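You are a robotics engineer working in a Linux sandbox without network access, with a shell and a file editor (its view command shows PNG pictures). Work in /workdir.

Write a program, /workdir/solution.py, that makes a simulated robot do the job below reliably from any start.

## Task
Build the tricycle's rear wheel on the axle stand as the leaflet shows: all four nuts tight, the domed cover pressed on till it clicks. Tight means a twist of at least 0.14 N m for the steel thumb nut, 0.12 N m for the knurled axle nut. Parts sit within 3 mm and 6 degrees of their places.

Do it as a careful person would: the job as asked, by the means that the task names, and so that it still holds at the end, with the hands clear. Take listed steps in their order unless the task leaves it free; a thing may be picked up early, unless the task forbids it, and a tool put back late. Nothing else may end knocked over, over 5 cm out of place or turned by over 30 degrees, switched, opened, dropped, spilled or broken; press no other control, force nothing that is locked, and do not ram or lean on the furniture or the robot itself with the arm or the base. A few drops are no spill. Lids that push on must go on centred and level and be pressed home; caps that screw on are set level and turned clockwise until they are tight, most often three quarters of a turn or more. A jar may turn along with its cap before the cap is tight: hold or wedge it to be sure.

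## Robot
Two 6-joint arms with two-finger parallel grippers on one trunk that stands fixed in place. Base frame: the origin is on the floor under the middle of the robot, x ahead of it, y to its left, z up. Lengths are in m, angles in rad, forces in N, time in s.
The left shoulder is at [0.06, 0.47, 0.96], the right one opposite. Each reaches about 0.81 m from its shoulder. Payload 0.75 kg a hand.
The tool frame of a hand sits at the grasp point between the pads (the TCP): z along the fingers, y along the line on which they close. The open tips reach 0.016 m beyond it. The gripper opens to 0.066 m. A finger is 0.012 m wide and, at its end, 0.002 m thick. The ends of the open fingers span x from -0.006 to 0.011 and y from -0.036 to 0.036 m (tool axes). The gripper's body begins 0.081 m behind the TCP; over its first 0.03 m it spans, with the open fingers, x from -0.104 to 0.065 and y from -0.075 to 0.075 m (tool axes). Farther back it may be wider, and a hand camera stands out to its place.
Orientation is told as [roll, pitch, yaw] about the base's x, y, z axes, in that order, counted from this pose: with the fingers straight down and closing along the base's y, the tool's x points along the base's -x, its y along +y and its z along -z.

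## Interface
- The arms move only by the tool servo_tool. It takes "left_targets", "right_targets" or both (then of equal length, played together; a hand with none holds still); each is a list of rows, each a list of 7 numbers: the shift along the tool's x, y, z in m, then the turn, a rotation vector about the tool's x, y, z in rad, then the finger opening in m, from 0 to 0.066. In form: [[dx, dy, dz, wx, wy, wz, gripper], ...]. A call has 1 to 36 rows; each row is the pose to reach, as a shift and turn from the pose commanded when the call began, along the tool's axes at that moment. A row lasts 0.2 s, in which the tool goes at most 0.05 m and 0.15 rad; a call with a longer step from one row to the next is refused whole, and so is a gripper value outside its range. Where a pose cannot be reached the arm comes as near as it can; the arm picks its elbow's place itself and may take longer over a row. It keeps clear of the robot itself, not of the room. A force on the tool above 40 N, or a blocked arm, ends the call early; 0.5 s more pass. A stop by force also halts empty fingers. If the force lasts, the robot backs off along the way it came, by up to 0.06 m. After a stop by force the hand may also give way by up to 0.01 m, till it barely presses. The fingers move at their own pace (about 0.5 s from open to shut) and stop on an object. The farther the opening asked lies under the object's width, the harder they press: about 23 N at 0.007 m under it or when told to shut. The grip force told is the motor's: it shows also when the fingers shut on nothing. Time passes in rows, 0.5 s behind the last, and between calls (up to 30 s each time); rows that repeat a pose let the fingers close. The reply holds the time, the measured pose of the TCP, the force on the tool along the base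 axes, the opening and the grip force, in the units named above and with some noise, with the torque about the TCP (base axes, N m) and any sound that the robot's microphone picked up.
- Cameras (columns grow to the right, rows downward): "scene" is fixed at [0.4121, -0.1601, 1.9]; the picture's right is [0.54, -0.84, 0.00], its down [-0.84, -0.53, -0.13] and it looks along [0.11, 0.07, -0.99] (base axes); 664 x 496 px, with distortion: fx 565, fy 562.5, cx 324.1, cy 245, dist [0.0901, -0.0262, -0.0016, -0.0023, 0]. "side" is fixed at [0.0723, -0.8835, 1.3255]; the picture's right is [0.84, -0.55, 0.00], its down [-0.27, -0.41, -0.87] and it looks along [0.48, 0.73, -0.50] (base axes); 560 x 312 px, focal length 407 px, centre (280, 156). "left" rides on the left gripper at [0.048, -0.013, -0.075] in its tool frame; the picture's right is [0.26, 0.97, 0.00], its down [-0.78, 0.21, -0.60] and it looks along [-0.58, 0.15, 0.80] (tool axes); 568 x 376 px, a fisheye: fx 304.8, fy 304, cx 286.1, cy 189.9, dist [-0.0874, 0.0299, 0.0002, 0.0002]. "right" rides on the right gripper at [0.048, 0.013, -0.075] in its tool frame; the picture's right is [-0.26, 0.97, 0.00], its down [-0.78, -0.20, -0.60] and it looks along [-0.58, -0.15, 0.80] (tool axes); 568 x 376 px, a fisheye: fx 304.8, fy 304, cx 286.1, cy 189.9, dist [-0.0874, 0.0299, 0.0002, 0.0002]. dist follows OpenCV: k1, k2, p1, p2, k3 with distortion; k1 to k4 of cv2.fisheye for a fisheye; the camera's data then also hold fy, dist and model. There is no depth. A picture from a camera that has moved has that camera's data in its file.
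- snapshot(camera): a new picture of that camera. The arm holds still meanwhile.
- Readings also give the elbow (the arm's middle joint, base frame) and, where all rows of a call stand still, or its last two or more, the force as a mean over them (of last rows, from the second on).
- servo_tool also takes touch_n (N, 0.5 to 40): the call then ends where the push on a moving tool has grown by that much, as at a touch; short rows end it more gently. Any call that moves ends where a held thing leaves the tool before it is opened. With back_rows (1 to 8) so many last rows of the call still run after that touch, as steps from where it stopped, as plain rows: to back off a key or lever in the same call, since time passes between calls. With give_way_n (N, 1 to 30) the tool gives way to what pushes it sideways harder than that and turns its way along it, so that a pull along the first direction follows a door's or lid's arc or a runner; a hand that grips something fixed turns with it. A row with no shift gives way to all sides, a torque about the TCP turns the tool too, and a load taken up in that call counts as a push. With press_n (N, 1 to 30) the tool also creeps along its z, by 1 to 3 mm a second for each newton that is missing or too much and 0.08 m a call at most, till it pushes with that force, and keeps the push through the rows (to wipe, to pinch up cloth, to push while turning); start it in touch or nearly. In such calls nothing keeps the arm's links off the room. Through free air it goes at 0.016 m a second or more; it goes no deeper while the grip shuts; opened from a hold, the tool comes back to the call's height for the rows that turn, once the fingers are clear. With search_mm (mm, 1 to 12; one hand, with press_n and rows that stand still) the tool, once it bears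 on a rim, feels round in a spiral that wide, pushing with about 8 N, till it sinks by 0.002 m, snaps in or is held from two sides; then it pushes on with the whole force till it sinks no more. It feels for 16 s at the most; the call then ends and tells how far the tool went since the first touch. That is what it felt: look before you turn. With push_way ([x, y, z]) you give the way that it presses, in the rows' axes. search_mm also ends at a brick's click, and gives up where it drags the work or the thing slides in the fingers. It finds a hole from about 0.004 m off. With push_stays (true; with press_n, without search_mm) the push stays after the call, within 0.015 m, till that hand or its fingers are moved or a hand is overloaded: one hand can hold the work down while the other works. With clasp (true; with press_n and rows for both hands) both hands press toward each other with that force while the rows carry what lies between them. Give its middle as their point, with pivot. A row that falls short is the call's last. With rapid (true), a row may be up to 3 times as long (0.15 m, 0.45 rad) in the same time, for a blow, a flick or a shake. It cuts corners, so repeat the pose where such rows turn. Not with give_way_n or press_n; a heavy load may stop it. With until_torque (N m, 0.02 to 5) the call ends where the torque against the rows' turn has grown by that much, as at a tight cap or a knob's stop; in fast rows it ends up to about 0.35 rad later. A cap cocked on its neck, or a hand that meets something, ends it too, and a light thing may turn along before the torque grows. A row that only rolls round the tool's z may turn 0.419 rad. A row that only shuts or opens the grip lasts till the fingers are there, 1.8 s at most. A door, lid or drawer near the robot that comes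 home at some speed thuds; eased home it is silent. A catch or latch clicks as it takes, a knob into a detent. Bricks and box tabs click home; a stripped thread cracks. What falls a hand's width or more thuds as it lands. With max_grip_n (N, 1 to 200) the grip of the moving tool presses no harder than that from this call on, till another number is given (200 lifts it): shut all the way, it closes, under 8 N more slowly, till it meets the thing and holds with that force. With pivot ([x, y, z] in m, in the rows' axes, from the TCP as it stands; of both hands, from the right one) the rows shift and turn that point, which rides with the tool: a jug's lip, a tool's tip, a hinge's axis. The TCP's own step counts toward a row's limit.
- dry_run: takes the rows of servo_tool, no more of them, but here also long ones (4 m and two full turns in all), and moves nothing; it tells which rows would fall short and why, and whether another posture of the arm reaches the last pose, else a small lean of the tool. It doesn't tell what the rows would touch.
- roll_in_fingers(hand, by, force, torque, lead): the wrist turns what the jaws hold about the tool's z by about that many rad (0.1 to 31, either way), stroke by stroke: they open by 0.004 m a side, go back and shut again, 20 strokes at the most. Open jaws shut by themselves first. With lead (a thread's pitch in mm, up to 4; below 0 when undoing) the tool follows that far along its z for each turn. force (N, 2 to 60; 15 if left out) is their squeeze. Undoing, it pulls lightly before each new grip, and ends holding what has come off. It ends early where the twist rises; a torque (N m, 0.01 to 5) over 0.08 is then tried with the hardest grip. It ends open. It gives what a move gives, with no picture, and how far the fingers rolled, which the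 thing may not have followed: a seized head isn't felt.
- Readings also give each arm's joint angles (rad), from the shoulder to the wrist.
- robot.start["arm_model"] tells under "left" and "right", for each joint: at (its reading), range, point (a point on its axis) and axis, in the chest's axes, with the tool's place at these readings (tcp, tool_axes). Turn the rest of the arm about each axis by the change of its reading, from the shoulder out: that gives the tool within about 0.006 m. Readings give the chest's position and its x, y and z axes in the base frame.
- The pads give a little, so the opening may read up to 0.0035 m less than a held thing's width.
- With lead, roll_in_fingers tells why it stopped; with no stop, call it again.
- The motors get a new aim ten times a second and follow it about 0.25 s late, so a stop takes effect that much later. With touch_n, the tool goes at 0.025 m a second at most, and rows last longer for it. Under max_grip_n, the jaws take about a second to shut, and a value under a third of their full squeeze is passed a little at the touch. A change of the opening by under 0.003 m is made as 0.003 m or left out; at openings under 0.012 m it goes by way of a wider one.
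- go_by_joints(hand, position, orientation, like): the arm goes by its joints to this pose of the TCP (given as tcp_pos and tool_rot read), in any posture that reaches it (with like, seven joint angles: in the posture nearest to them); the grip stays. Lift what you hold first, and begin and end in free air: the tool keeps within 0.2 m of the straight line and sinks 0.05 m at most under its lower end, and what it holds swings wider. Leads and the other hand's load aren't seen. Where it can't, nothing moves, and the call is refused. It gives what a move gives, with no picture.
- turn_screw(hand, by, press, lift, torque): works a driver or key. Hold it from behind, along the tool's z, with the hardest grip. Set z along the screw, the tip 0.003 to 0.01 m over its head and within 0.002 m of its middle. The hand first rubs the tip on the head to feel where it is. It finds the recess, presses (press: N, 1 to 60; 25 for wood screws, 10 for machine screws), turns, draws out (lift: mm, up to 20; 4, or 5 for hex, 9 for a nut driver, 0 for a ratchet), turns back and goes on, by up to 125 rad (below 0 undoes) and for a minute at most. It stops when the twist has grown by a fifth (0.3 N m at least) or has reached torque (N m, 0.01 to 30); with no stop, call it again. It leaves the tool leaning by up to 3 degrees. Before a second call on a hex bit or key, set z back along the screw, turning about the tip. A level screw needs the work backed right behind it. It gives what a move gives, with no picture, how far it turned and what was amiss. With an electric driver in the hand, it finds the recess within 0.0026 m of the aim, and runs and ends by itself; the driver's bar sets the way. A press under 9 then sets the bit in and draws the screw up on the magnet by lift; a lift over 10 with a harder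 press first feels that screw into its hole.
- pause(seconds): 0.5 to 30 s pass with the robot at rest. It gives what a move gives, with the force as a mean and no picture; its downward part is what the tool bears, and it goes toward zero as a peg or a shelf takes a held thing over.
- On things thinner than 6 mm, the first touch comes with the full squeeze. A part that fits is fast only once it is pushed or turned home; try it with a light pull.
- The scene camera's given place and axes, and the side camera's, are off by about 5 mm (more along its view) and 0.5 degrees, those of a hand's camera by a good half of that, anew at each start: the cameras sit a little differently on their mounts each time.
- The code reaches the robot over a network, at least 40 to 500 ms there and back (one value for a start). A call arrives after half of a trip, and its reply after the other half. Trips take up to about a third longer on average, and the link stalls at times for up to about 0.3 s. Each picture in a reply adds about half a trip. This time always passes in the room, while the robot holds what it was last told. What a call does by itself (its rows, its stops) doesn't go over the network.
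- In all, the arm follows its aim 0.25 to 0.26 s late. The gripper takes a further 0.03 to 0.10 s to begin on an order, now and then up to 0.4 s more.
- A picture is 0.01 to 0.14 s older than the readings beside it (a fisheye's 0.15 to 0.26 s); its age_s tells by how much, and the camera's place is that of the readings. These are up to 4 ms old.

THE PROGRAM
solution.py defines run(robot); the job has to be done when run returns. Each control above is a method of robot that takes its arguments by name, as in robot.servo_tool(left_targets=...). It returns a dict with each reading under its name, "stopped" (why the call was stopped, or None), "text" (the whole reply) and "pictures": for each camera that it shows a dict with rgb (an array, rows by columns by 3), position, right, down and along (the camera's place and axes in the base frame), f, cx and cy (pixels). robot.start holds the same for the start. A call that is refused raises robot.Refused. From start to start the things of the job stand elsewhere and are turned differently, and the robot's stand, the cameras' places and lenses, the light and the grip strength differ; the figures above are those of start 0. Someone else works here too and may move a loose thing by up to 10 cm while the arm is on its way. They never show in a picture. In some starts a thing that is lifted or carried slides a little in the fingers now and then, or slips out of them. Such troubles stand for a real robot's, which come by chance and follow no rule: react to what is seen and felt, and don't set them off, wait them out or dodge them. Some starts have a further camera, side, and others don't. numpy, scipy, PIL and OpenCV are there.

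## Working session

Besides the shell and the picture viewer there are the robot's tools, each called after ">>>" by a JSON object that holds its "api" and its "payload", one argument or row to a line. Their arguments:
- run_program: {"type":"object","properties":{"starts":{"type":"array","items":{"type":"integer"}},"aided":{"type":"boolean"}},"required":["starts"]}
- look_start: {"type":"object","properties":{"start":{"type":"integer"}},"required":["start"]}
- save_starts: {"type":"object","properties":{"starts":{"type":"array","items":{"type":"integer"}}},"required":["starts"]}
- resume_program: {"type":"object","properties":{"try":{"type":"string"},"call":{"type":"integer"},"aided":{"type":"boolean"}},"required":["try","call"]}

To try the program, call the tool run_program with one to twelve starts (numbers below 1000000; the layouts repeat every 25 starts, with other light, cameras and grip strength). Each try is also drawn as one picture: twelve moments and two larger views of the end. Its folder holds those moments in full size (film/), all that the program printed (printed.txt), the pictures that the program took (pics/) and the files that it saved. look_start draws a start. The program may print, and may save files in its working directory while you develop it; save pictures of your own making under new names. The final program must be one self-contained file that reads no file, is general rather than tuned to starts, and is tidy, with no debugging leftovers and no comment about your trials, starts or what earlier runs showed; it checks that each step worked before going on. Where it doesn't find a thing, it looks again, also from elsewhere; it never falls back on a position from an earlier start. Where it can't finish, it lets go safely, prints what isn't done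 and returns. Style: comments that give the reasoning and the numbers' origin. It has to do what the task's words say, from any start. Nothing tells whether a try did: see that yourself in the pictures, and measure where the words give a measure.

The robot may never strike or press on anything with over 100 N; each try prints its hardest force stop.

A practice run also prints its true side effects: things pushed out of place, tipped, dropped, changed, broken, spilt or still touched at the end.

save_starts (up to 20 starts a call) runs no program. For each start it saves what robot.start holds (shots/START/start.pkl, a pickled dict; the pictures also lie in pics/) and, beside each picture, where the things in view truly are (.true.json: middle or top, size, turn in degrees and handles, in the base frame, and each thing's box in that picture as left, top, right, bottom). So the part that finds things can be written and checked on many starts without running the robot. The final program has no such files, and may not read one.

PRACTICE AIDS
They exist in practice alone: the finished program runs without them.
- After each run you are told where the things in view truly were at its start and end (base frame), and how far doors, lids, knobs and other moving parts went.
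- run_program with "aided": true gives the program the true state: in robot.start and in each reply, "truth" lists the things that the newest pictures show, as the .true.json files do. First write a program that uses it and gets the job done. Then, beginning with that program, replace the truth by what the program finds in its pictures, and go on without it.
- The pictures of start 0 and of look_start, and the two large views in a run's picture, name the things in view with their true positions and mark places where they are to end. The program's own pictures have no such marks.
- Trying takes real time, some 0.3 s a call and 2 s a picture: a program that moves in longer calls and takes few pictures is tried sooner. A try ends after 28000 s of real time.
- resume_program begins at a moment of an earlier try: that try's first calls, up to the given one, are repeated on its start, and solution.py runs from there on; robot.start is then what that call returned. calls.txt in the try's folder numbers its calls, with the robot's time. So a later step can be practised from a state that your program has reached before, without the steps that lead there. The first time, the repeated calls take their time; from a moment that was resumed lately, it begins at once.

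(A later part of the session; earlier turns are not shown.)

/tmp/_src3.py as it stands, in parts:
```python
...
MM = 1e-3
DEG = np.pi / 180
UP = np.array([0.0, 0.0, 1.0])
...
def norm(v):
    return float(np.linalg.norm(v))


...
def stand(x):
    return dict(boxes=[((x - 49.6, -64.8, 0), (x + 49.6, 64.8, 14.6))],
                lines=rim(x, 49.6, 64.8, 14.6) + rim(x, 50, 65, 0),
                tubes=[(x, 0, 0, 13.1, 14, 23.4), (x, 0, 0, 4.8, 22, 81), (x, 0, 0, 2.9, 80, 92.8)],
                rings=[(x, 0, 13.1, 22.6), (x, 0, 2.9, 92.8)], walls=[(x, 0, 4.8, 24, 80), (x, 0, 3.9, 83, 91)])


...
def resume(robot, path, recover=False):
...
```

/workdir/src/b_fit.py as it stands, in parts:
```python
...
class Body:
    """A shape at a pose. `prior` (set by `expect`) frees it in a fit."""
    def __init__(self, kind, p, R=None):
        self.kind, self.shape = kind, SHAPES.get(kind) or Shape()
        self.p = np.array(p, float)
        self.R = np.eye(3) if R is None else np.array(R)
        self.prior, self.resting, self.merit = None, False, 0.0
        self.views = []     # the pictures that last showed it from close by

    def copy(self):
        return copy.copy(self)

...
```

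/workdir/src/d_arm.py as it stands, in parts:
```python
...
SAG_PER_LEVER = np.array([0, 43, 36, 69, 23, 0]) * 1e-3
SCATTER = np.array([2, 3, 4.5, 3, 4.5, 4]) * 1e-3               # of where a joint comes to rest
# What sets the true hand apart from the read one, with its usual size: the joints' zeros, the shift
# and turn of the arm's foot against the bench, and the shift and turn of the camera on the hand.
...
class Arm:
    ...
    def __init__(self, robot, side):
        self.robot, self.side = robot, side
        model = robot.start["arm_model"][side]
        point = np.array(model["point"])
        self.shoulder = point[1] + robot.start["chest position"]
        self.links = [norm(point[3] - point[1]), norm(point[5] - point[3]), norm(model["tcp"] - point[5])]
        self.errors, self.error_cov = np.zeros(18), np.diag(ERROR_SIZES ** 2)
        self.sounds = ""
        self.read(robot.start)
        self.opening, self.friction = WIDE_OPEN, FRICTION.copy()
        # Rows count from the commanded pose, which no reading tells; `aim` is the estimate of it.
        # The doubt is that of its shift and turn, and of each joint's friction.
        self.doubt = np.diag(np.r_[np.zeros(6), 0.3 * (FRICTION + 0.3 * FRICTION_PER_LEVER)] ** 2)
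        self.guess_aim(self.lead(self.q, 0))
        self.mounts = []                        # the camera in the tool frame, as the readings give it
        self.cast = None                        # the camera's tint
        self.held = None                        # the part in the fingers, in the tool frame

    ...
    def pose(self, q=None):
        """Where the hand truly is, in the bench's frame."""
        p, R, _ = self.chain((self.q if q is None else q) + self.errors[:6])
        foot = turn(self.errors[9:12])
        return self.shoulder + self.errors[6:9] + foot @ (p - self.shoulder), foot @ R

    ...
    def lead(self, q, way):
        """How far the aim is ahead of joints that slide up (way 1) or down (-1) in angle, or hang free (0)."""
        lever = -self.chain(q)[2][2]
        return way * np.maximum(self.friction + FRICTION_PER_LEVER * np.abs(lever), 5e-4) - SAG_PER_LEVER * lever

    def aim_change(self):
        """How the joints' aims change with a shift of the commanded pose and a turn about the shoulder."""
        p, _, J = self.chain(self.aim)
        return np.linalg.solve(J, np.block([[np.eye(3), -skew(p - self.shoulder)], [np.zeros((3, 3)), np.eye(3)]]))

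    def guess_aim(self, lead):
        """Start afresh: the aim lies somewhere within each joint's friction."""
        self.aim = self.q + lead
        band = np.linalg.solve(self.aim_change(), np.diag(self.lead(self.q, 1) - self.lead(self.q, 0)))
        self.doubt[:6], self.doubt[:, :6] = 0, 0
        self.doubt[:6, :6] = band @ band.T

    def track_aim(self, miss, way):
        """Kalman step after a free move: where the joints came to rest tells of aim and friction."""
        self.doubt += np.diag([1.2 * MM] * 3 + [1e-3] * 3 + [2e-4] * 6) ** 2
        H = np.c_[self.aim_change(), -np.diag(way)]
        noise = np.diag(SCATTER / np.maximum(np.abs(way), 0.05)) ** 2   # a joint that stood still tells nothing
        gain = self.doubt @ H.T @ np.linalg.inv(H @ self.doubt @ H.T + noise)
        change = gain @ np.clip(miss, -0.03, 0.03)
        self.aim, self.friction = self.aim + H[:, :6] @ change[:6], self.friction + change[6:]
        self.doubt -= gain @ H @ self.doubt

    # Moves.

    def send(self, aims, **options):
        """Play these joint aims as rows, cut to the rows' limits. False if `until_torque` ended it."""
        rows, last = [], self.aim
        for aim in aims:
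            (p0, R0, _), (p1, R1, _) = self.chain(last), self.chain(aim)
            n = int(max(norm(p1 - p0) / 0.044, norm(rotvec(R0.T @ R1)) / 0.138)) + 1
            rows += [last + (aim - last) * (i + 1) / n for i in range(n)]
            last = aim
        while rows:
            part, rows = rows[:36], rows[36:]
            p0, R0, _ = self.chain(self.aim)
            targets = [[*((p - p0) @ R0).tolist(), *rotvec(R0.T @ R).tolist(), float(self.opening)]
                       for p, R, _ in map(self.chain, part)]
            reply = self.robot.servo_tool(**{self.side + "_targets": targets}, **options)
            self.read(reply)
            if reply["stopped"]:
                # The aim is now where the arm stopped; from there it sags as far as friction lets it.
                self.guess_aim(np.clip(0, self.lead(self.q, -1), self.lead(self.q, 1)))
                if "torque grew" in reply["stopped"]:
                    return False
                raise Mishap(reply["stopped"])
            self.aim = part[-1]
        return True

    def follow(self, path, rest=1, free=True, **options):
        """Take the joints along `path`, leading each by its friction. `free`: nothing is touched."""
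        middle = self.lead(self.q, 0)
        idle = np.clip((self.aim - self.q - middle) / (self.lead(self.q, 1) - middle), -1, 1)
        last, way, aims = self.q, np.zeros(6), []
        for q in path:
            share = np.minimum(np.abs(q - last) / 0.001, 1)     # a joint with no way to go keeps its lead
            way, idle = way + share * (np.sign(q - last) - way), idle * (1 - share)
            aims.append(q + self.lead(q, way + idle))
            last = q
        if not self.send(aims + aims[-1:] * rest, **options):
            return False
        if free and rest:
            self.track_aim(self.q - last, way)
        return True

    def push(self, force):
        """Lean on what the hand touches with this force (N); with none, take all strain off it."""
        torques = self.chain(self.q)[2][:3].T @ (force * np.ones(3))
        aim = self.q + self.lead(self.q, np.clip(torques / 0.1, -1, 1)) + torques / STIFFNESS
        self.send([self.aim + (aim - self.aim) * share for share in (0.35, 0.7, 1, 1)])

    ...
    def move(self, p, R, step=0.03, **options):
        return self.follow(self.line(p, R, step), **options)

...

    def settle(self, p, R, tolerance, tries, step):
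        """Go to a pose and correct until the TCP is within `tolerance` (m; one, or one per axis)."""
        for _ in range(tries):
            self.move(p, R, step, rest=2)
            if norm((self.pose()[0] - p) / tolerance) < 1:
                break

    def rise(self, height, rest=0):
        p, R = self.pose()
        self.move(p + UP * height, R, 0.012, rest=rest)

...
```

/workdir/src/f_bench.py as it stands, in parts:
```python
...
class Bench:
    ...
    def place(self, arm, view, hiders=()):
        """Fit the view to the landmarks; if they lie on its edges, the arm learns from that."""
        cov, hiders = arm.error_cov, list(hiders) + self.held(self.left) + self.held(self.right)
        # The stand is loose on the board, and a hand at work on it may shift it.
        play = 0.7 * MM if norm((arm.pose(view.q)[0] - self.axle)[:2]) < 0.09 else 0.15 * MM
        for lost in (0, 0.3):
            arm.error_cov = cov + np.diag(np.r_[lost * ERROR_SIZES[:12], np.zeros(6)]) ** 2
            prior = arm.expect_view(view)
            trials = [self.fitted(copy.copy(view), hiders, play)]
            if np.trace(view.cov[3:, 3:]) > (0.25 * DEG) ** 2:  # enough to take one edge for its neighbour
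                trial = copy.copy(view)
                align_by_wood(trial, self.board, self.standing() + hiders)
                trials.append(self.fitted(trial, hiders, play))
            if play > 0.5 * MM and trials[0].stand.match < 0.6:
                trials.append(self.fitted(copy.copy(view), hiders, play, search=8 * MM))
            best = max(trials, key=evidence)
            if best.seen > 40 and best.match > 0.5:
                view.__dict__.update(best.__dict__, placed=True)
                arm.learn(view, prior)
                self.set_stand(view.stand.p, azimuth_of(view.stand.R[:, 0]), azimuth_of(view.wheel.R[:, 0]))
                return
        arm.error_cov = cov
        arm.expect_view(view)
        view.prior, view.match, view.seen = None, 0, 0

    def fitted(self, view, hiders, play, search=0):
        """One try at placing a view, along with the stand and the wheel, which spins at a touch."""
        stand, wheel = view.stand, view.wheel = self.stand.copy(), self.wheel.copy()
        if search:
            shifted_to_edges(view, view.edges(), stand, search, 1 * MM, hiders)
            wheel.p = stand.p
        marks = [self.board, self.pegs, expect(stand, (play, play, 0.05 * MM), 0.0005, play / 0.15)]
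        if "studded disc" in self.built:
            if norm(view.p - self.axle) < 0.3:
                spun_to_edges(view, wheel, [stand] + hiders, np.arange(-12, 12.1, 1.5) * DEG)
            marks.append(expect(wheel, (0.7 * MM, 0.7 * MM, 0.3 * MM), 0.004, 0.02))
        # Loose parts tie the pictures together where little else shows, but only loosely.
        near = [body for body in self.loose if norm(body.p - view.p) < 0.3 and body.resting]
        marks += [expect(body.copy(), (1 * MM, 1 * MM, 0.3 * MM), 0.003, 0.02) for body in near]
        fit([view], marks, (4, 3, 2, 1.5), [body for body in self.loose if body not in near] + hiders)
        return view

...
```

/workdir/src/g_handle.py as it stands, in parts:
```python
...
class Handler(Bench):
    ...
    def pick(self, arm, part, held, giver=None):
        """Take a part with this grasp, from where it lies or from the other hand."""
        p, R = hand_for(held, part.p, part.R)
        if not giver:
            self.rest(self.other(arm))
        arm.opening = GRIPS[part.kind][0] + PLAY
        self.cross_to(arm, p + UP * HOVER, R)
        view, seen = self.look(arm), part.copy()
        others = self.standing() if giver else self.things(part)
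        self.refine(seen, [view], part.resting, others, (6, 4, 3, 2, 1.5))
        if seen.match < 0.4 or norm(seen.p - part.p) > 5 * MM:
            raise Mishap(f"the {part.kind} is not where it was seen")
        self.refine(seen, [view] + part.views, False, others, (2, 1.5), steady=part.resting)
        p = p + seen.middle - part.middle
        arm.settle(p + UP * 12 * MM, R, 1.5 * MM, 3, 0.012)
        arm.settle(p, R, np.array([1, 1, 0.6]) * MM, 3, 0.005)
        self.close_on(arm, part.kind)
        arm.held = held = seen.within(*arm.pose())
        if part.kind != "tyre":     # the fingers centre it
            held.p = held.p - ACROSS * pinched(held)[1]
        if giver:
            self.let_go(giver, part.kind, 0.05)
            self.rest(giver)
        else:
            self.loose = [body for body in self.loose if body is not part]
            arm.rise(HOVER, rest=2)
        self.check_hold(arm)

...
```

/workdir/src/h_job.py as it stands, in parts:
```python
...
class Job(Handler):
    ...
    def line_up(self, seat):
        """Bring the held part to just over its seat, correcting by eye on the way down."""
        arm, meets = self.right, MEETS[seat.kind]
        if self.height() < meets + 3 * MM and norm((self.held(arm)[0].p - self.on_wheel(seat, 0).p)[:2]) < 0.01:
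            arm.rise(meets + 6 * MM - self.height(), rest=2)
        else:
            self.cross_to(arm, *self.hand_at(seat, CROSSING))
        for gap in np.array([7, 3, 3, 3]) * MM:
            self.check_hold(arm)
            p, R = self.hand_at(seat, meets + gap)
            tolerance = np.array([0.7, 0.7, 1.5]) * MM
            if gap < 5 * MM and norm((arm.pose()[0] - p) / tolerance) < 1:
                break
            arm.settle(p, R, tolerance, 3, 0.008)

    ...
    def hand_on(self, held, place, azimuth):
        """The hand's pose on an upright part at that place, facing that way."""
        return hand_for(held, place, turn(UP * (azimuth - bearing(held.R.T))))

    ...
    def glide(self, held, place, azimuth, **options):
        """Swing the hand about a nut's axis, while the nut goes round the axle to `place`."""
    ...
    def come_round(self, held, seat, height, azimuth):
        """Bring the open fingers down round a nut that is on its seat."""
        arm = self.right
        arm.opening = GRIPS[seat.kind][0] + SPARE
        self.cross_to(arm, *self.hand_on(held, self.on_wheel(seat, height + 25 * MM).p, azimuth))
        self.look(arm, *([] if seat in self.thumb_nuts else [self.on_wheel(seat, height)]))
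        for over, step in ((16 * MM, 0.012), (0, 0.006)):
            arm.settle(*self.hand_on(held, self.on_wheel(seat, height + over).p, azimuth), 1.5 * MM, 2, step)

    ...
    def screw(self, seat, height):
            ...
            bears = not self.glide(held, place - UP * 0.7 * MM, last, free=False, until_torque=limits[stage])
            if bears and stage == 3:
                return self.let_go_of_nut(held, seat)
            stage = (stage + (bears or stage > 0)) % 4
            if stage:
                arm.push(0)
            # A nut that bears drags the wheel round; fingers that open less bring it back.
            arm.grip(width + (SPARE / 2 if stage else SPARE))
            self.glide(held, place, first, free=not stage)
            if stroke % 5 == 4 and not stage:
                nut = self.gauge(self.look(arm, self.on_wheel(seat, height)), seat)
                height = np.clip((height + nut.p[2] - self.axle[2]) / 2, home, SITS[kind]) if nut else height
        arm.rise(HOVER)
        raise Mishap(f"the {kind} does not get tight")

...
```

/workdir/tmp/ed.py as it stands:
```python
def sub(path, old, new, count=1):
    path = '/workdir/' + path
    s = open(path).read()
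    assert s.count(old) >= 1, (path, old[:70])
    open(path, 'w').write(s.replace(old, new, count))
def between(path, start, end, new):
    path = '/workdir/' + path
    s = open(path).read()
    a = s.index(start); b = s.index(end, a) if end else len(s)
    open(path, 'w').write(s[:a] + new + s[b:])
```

>>> {"api": "run_program", "payload": {
  "starts": [0,1],
  "aided": true
}}

```text
start 0: the program ran to its end; ended at 444 s after 290 calls; force stops 0; side effects: none; picture: runs/034_start0/film.png
truly, at the start (base frame, m): black axle collar middle [0.509, 0.331, 0.746], turned 153.0 degrees; studded wheel disc middle [0.706, -0.311, 0.765], turned 179.0 degrees; solid tyre middle [0.671, 0.221, 0.76], turned -178.0 degrees; drilled wheel disc middle [0.532, -0.495, 0.756], turned -87.0 degrees; nylon wheel bush middle [0.531, 0.243, 0.758], turned -22.0 degrees; thick axle washer middle [0.49, 0.13, 0.759], turned -90.0 degrees; steel thumb nut middle [0.476, -0.13, 0.759], turned -173.0 degrees; steel thumb nut middle [0.473, -0.091, 0.759], turned -1.0 degrees; steel thumb nut middle [0.536, -0.304, 0.759], turned 66.0 degrees; knurled axle nut middle [0.479, 0.049, 0.755], turned 79.0 degrees; domed axle cover middle [0.452, -0.031, 0.759], turned 21.0 degrees
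truly, at the end (base frame, m): black axle collar middle [0.509, 0.331, 0.746], turned 153.0 degrees; studded wheel disc middle [0.706, -0.311, 0.765], turned 179.0 degrees; solid tyre middle [0.671, 0.221, 0.76], turned -178.0 degrees; drilled wheel disc middle [0.532, -0.495, 0.756], turned -87.0 degrees; nylon wheel bush middle [0.531, 0.243, 0.758], turned -22.0 degrees; thick axle washer middle [0.49, 0.13, 0.759], turned -90.0 degrees; steel thumb nut middle [0.476, -0.13, 0.759], turned -173.0 degrees; steel thumb nut middle [0.473, -0.091, 0.759], turned -1.0 degrees; steel thumb nut middle [0.536, -0.304, 0.759], turned 66.0 degrees; knurled axle nut middle [0.479, 0.049, 0.755], turned 79.0 degrees; domed axle cover middle [0.452, -0.031, 0.759], turned 21.0 degrees; wheel board middle [0.6, -0.1, 0.752], turned -90.0 degrees; axle stand middle [0.64, -0.1, 0.795], turned -90.0 degrees; wheel leaflet middle [0.926, -0.171, 0.873], turned -93.0 degrees
! [0.68, 1.18, 0.44, -0.0, 0.91, -0.0]
! new first [0.8 0.8 2.3] later [0.9 0.8 2. ] hit 0.20 [ 6.8 -0.4 -2.8  1.5  0.2  3. ]
! park first [0.4 1.1 1.7] later [0.6 0.5 1.3] hit 0.33 [ 7.3 -0.3 -2.9  2.   0.4  4. ]
! above first [1.  1.5 2.9] later [1.3 1.3 3.3] hit 0.13 [ 5.9 -1.8 -4.5  1.3 -0.9  2.5]
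! old first [1.2 0.6 3.3] later [0.8 0.6 2.4] hit 0.27 [ 6.6 -2.  -4.2  0.8 -0.8  2.8]
! [0.7, 0.86, 1.13, 0.0, 0.81, 0.0]
! new first [1.1 1.1 2.3] later [0.9 0.6 1.2] hit 0.37 [ 6.4 -0.1 -1.8  1.8 -0.4  3.3]
! park first [0.9 0.7 0.8] later [0.7 0.6 0.7] hit 0.43 [ 7.1  0.4 -1.6  1.9 -0.2  3. ]
! above first [0.7 0.9 1.7] later [1.2 0.6 2. ] hit 0.27 [ 6.2 -0.2 -2.2  0.7  0.1  2. ]
! old first [0.7 0.8 1.9] later [0.8 0.5 0.8] hit 0.47 [ 6.5  0.3 -2.1  1.2 -0.1  3.1]
!end: calls 290 t=444 cpu=2

start 1: the program ran to its end; ended at 544 s after 290 calls; force stops 0; side effects: none; picture: runs/034_start1/film.png
truly, at the start (base frame, m): black axle collar middle [0.449, 0.217, 0.755], turned -109.0 degrees; studded wheel disc middle [0.626, -0.295, 0.765], turned -90.0 degrees; solid tyre middle [0.626, 0.098, 0.76], turned -132.0 degrees; drilled wheel disc middle [0.433, -0.424, 0.757], turned 17.0 degrees; nylon wheel bush middle [0.579, 0.248, 0.758], turned -70.0 degrees; thick axle washer middle [0.44, 0.13, 0.759], turned -90.0 degrees; steel thumb nut middle [0.438, 0.017, 0.759], turned -92.0 degrees; steel thumb nut middle [0.432, -0.042, 0.759], turned -114.0 degrees; steel thumb nut middle [0.394, -0.301, 0.759], turned -151.0 degrees; knurled axle nut middle [0.38, 0.007, 0.751], turned -94.0 degrees; domed axle cover middle [0.461, -0.131, 0.759], turned 117.0 degrees; wheel board middle [0.55, -0.1, 0.752], turned -90.0 degrees; axle stand middle [0.59, -0.1, 0.795], turned -90.0 degrees
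truly, at the end (base frame, m): black axle collar middle [0.449, 0.217, 0.755], turned -109.0 degrees; studded wheel disc middle [0.626, -0.295, 0.765], turned -90.0 degrees; solid tyre middle [0.626, 0.098, 0.76], turned -132.0 degrees; drilled wheel disc middle [0.433, -0.424, 0.757], turned 17.0 degrees; nylon wheel bush middle [0.579, 0.248, 0.758], turned -70.0 degrees; thick axle washer middle [0.44, 0.13, 0.759], turned -90.0 degrees; steel thumb nut middle [0.438, 0.017, 0.759], turned -92.0 degrees; steel thumb nut middle [0.432, -0.042, 0.759], turned -114.0 degrees; steel thumb nut middle [0.394, -0.301, 0.759], turned -151.0 degrees; knurled axle nut middle [0.38, 0.007, 0.751], turned -94.0 degrees; domed axle cover middle [0.461, -0.131, 0.759], turned 117.0 degrees; wheel board middle [0.55, -0.1, 0.752], turned -90.0 degrees; axle stand middle [0.59, -0.1, 0.795], turned -90.0 degrees; wheel leaflet middle [0.902, -0.089, 0.873], turned -95.0 degrees
! [0.68, 1.18, 0.44, 0.0, 0.91, -0.0]
! new first [0.8 1.  4.2] later [0.8 0.7 1.7] hit 0.23 [ 5.8 -1.4 -2.   0.8  0.4  5.2]
! park first [1.  0.8 4.5] later [0.6 0.6 1.1] hit 0.43 [ 5.9 -1.9 -1.1  0.9  1.2  5.1]
! above first [0.5 0.8 2.7] later [0.8 0.6 2.4] hit 0.33 [ 5.6 -2.4 -1.1  0.3  0.6  4.6]
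! old first [0.6 0.8 4.4] later [0.8 0.7 1.2] hit 0.27 [ 5.2 -2.7 -0.9  0.3  0.9  4.7]
! [0.7, 0.86, 1.12, 0.0, 0.81, 0.0]
! new first [0.7 0.4 1.7] later [0.6 0.4 0.7] hit 0.73 [ 5.4 -0.8  0.5  0.3  0.8  4.1]
! park first [0.4 0.6 1. ] later [0.7 0.6 0.6] hit 0.60 [ 6.2 -0.4  0.9  1.7  1.4  4.4]
! above first [0.6 0.4 1.7] later [0.9 0.6 1.4] hit 0.43 [ 5.6 -0.5  0.3  0.8  0.8  3.8]
! old first [1.1 0.7 1.1] later [0.6 0.7 0.7] hit 0.47 [ 5.2 -0.2  0.9  1.   1.1  3.6]
!end: calls 290 t=544 cpu=2
```

```bash
cd /workdir; cat > tmp/e.py <<'E'
from ed import *
sub('src/d_arm.py','''SCATTER = np.array([2, 3, 4.5, 3, 4.5, 4]) * 1e-3               # of where a joint comes to rest
''','''SCATTER = np.array([1, 3, 3, 2.5, 2.5, 3]) * 1e-3               # of where a joint comes to rest
JITTER = 0.8 * MM                                               # and of the place that the motors aim for
''')
between('src/d_arm.py','    def track_aim(','    # Moves.','''    def track_aim(self, miss, way, far):
        """Kalman step after a free move `far` long: where the joints came to rest tells of aim and friction."""
        self.doubt += np.diag([0.15 * MM + 0.02 * far] * 3 + [2e-4 + 0.02 * far] * 3 + [1e-4] * 6) ** 2
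        H = np.c_[self.aim_change(), -np.diag(way)]
        noise = np.diag(SCATTER / np.maximum(np.abs(way), 0.05)) ** 2   # a joint that stood still tells nothing
        noise += JITTER ** 2 * H[:, :3] @ H[:, :3].T
        gain = self.doubt @ H.T @ np.linalg.inv(H @ self.doubt @ H.T + noise)
        change = gain @ np.clip(miss, -0.04, 0.04)
        self.aim, self.friction = self.aim + H[:, :6] @ change[:6], self.friction + change[6:]
        self.doubt -= gain @ H @ self.doubt

''')
between('src/d_arm.py','    def follow(','    def push(','''    def follow(self, path, rest=1, free=True, **options):
        """Take the joints along `path`, leading each by its friction. `free`: nothing is touched."""
        start, last, way, aims = self.pose()[0], self.q, np.zeros(6), []
        for q in path:
            # A joint with no way to go is aimed at the middle of its friction, where jitter moves it least.
            way += np.minimum(np.abs(q - last) / 0.003, 1) * (np.sign(q - last) - way)
            aims.append(q + self.lead(q, way))
            last = q
        if not self.send(aims + aims[-1:] * rest, **options):
            return False
        if free and rest:
            self.track_aim(self.q - last, way, norm(self.pose()[0] - start))
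        return True

''')
sub('src/d_arm.py','''                # The aim is now where the arm stopped; from there it sags as far as friction lets it.
                self.guess_aim(np.clip(0, self.lead(self.q, -1), self.lead(self.q, 1)))
''','''                self.guess_aim()    # a stop sets the commanded pose anew
''')
sub('src/d_arm.py','''    def guess_aim(self, lead):
        """Start afresh: the aim lies somewhere within each joint's friction."""
        self.aim = self.q + lead
''','''    def guess_aim(self):
        """Start afresh: the aim lies somewhere within each joint's friction."""
        self.aim = self.q + self.lead(self.q, 0)
''')
sub('src/d_arm.py','self.guess_aim(self.lead(self.q, 0))','self.guess_aim()')
between('src/d_arm.py','    def settle(','    def rise(','''    def settle(self, p, R, tolerance, tries, step):
        """Go to a pose and correct until the TCP is within `tolerance` (m; one, or one per axis)."""
        for tried in range(tries):
            if norm((self.pose()[0] - p) / tolerance) < 1 + 0.15 * tried:
                break
            self.move(p, R, step, rest=2)

''')
sub('src/g_handle.py','''        arm.settle(p + UP * 12 * MM, R, 1.5 * MM, 3, 0.012)
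        arm.settle(p, R, np.array([1, 1, 0.6]) * MM, 3, 0.005)''','''        arm.settle(p + UP * 12 * MM, R, np.array([1.2, 1.2, 3]) * MM, 4, 0.012)
        arm.settle(p, R, np.array([1, 1, 0.7]) * MM, 6, 0.005)''')
sub('src/h_job.py','''            tolerance = np.array([0.7, 0.7, 1.5]) * MM
            if gap < 5 * MM and norm((arm.pose()[0] - p) / tolerance) < 1:
                break
            arm.settle(p, R, tolerance, 3, 0.008)''','''            tolerance = np.array([0.6, 0.6, 1.8]) * MM
            if gap < 5 * MM and norm((arm.pose()[0] - p) / tolerance) < 1.6:
                break
            arm.settle(p, R, tolerance, 5, 0.008)''')
sub('src/h_job.py','''            self.glide(held, place, first, free=not stage)
''','''            self.glide(held, place, first)
            arm.settle(*self.hand_on(held, place, first), 2.5 * MM, 4, 0.006)
''')
sub('src/h_job.py',"azimuth), 1.5 * MM, 2, step)","azimuth), 1.5 * MM, 3, step)")
sub('src/f_bench.py','''            if play > 0.5 * MM and trials[0].stand.match < 0.6:
                trials.append(self.fitted(copy.copy(view), hiders, play, search=8 * MM))
''','''            if near and min(trials[0].stand.match, trials[0].wheel.match) < 0.6:
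                trials.append(self.fitted(copy.copy(view), hiders, play, search=True))
''')
sub('src/f_bench.py','''        play = 0.7 * MM if norm((arm.pose(view.q)[0] - self.axle)[:2]) < 0.09 else 0.15 * MM
''','''        near = norm((arm.pose(view.q)[0] - self.axle)[:2]) < 0.12
        play = 0.7 * MM if near else 0.15 * MM
''')
sub('src/f_bench.py','''play, search=0):''','''play, search=False):''')
sub('src/f_bench.py','''stand, search, 1 * MM, hiders)''','''stand, 8 * MM, 1 * MM, hiders)''')
sub('src/f_bench.py','''np.arange(-12, 12.1, 1.5) * DEG)''','''np.arange(-1, 1.01, 0.025 if search else 0.125)
                              * (60 if search else 12) * DEG)''')
sub('src/b_fit.py','''self.prior, self.resting, self.merit = None, False, 0.0''','''self.prior, self.resting, self.merit, self.match = None, False, 0.0, 1.0''')
E
cd tmp && python3 e.py && cd .. && cat > exp/r.py <<'E'
def go(robot):
    Body.match=1.0
    resume(robot,'/workdir/runs/031_start0/state_04.pkl')
E
./build.sh exp/r.py
```

```text
2143 solution.py
```

>>> {"api": "resume_program", "payload": {
  "try": "031_start0",
  "call": 214,
  "aided": true
}}

```text
start 0: the program ran to its end; ended at 2429 s after 894 calls; force stops 0; side effects: none; picture: runs/035_start0/film.png
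truly, at the start (base frame, m): black axle collar middle [0.509, 0.331, 0.746], turned 153.0 degrees; studded wheel disc middle [0.706, -0.311, 0.765], turned 179.0 degrees; solid tyre middle [0.671, 0.221, 0.76], turned -178.0 degrees; drilled wheel disc middle [0.532, -0.495, 0.756], turned -87.0 degrees; nylon wheel bush middle [0.531, 0.243, 0.758], turned -22.0 degrees; thick axle washer middle [0.49, 0.13, 0.759], turned -90.0 degrees; steel thumb nut middle [0.476, -0.13, 0.759], turned -173.0 degrees; steel thumb nut middle [0.473, -0.091, 0.759], turned -1.0 degrees; steel thumb nut middle [0.536, -0.304, 0.759], turned 66.0 degrees; knurled axle nut middle [0.479, 0.049, 0.755], turned 79.0 degrees; domed axle cover middle [0.452, -0.031, 0.759], turned 21.0 degrees
truly, at the end (base frame, m): black axle collar middle [0.65, -0.098, 0.779], turned 151.0 degrees; studded wheel disc middle [0.65, -0.097, 0.801], turned -9.0 degrees; solid tyre middle [0.651, -0.098, 0.799], turned -96.0 degrees; drilled wheel disc middle [0.651, -0.097, 0.807], turned -10.0 degrees; nylon wheel bush middle [0.65, -0.097, 0.816], turned 27.0 degrees; thick axle washer middle [0.65, -0.098, 0.827], turned 4.0 degrees; steel thumb nut middle [0.609, -0.113, 0.812], turned 133.0 degrees; steel thumb nut middle [0.684, -0.125, 0.812], turned 74.0 degrees; steel thumb nut middle [0.658, -0.054, 0.812], turned -79.0 degrees; knurled axle nut middle [0.65, -0.097, 0.837], turned 61.0 degrees; domed axle cover middle [0.65, -0.097, 0.841], turned 42.0 degrees
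The wheel is built
!end: calls 1108 t=2429 cpu=43
```

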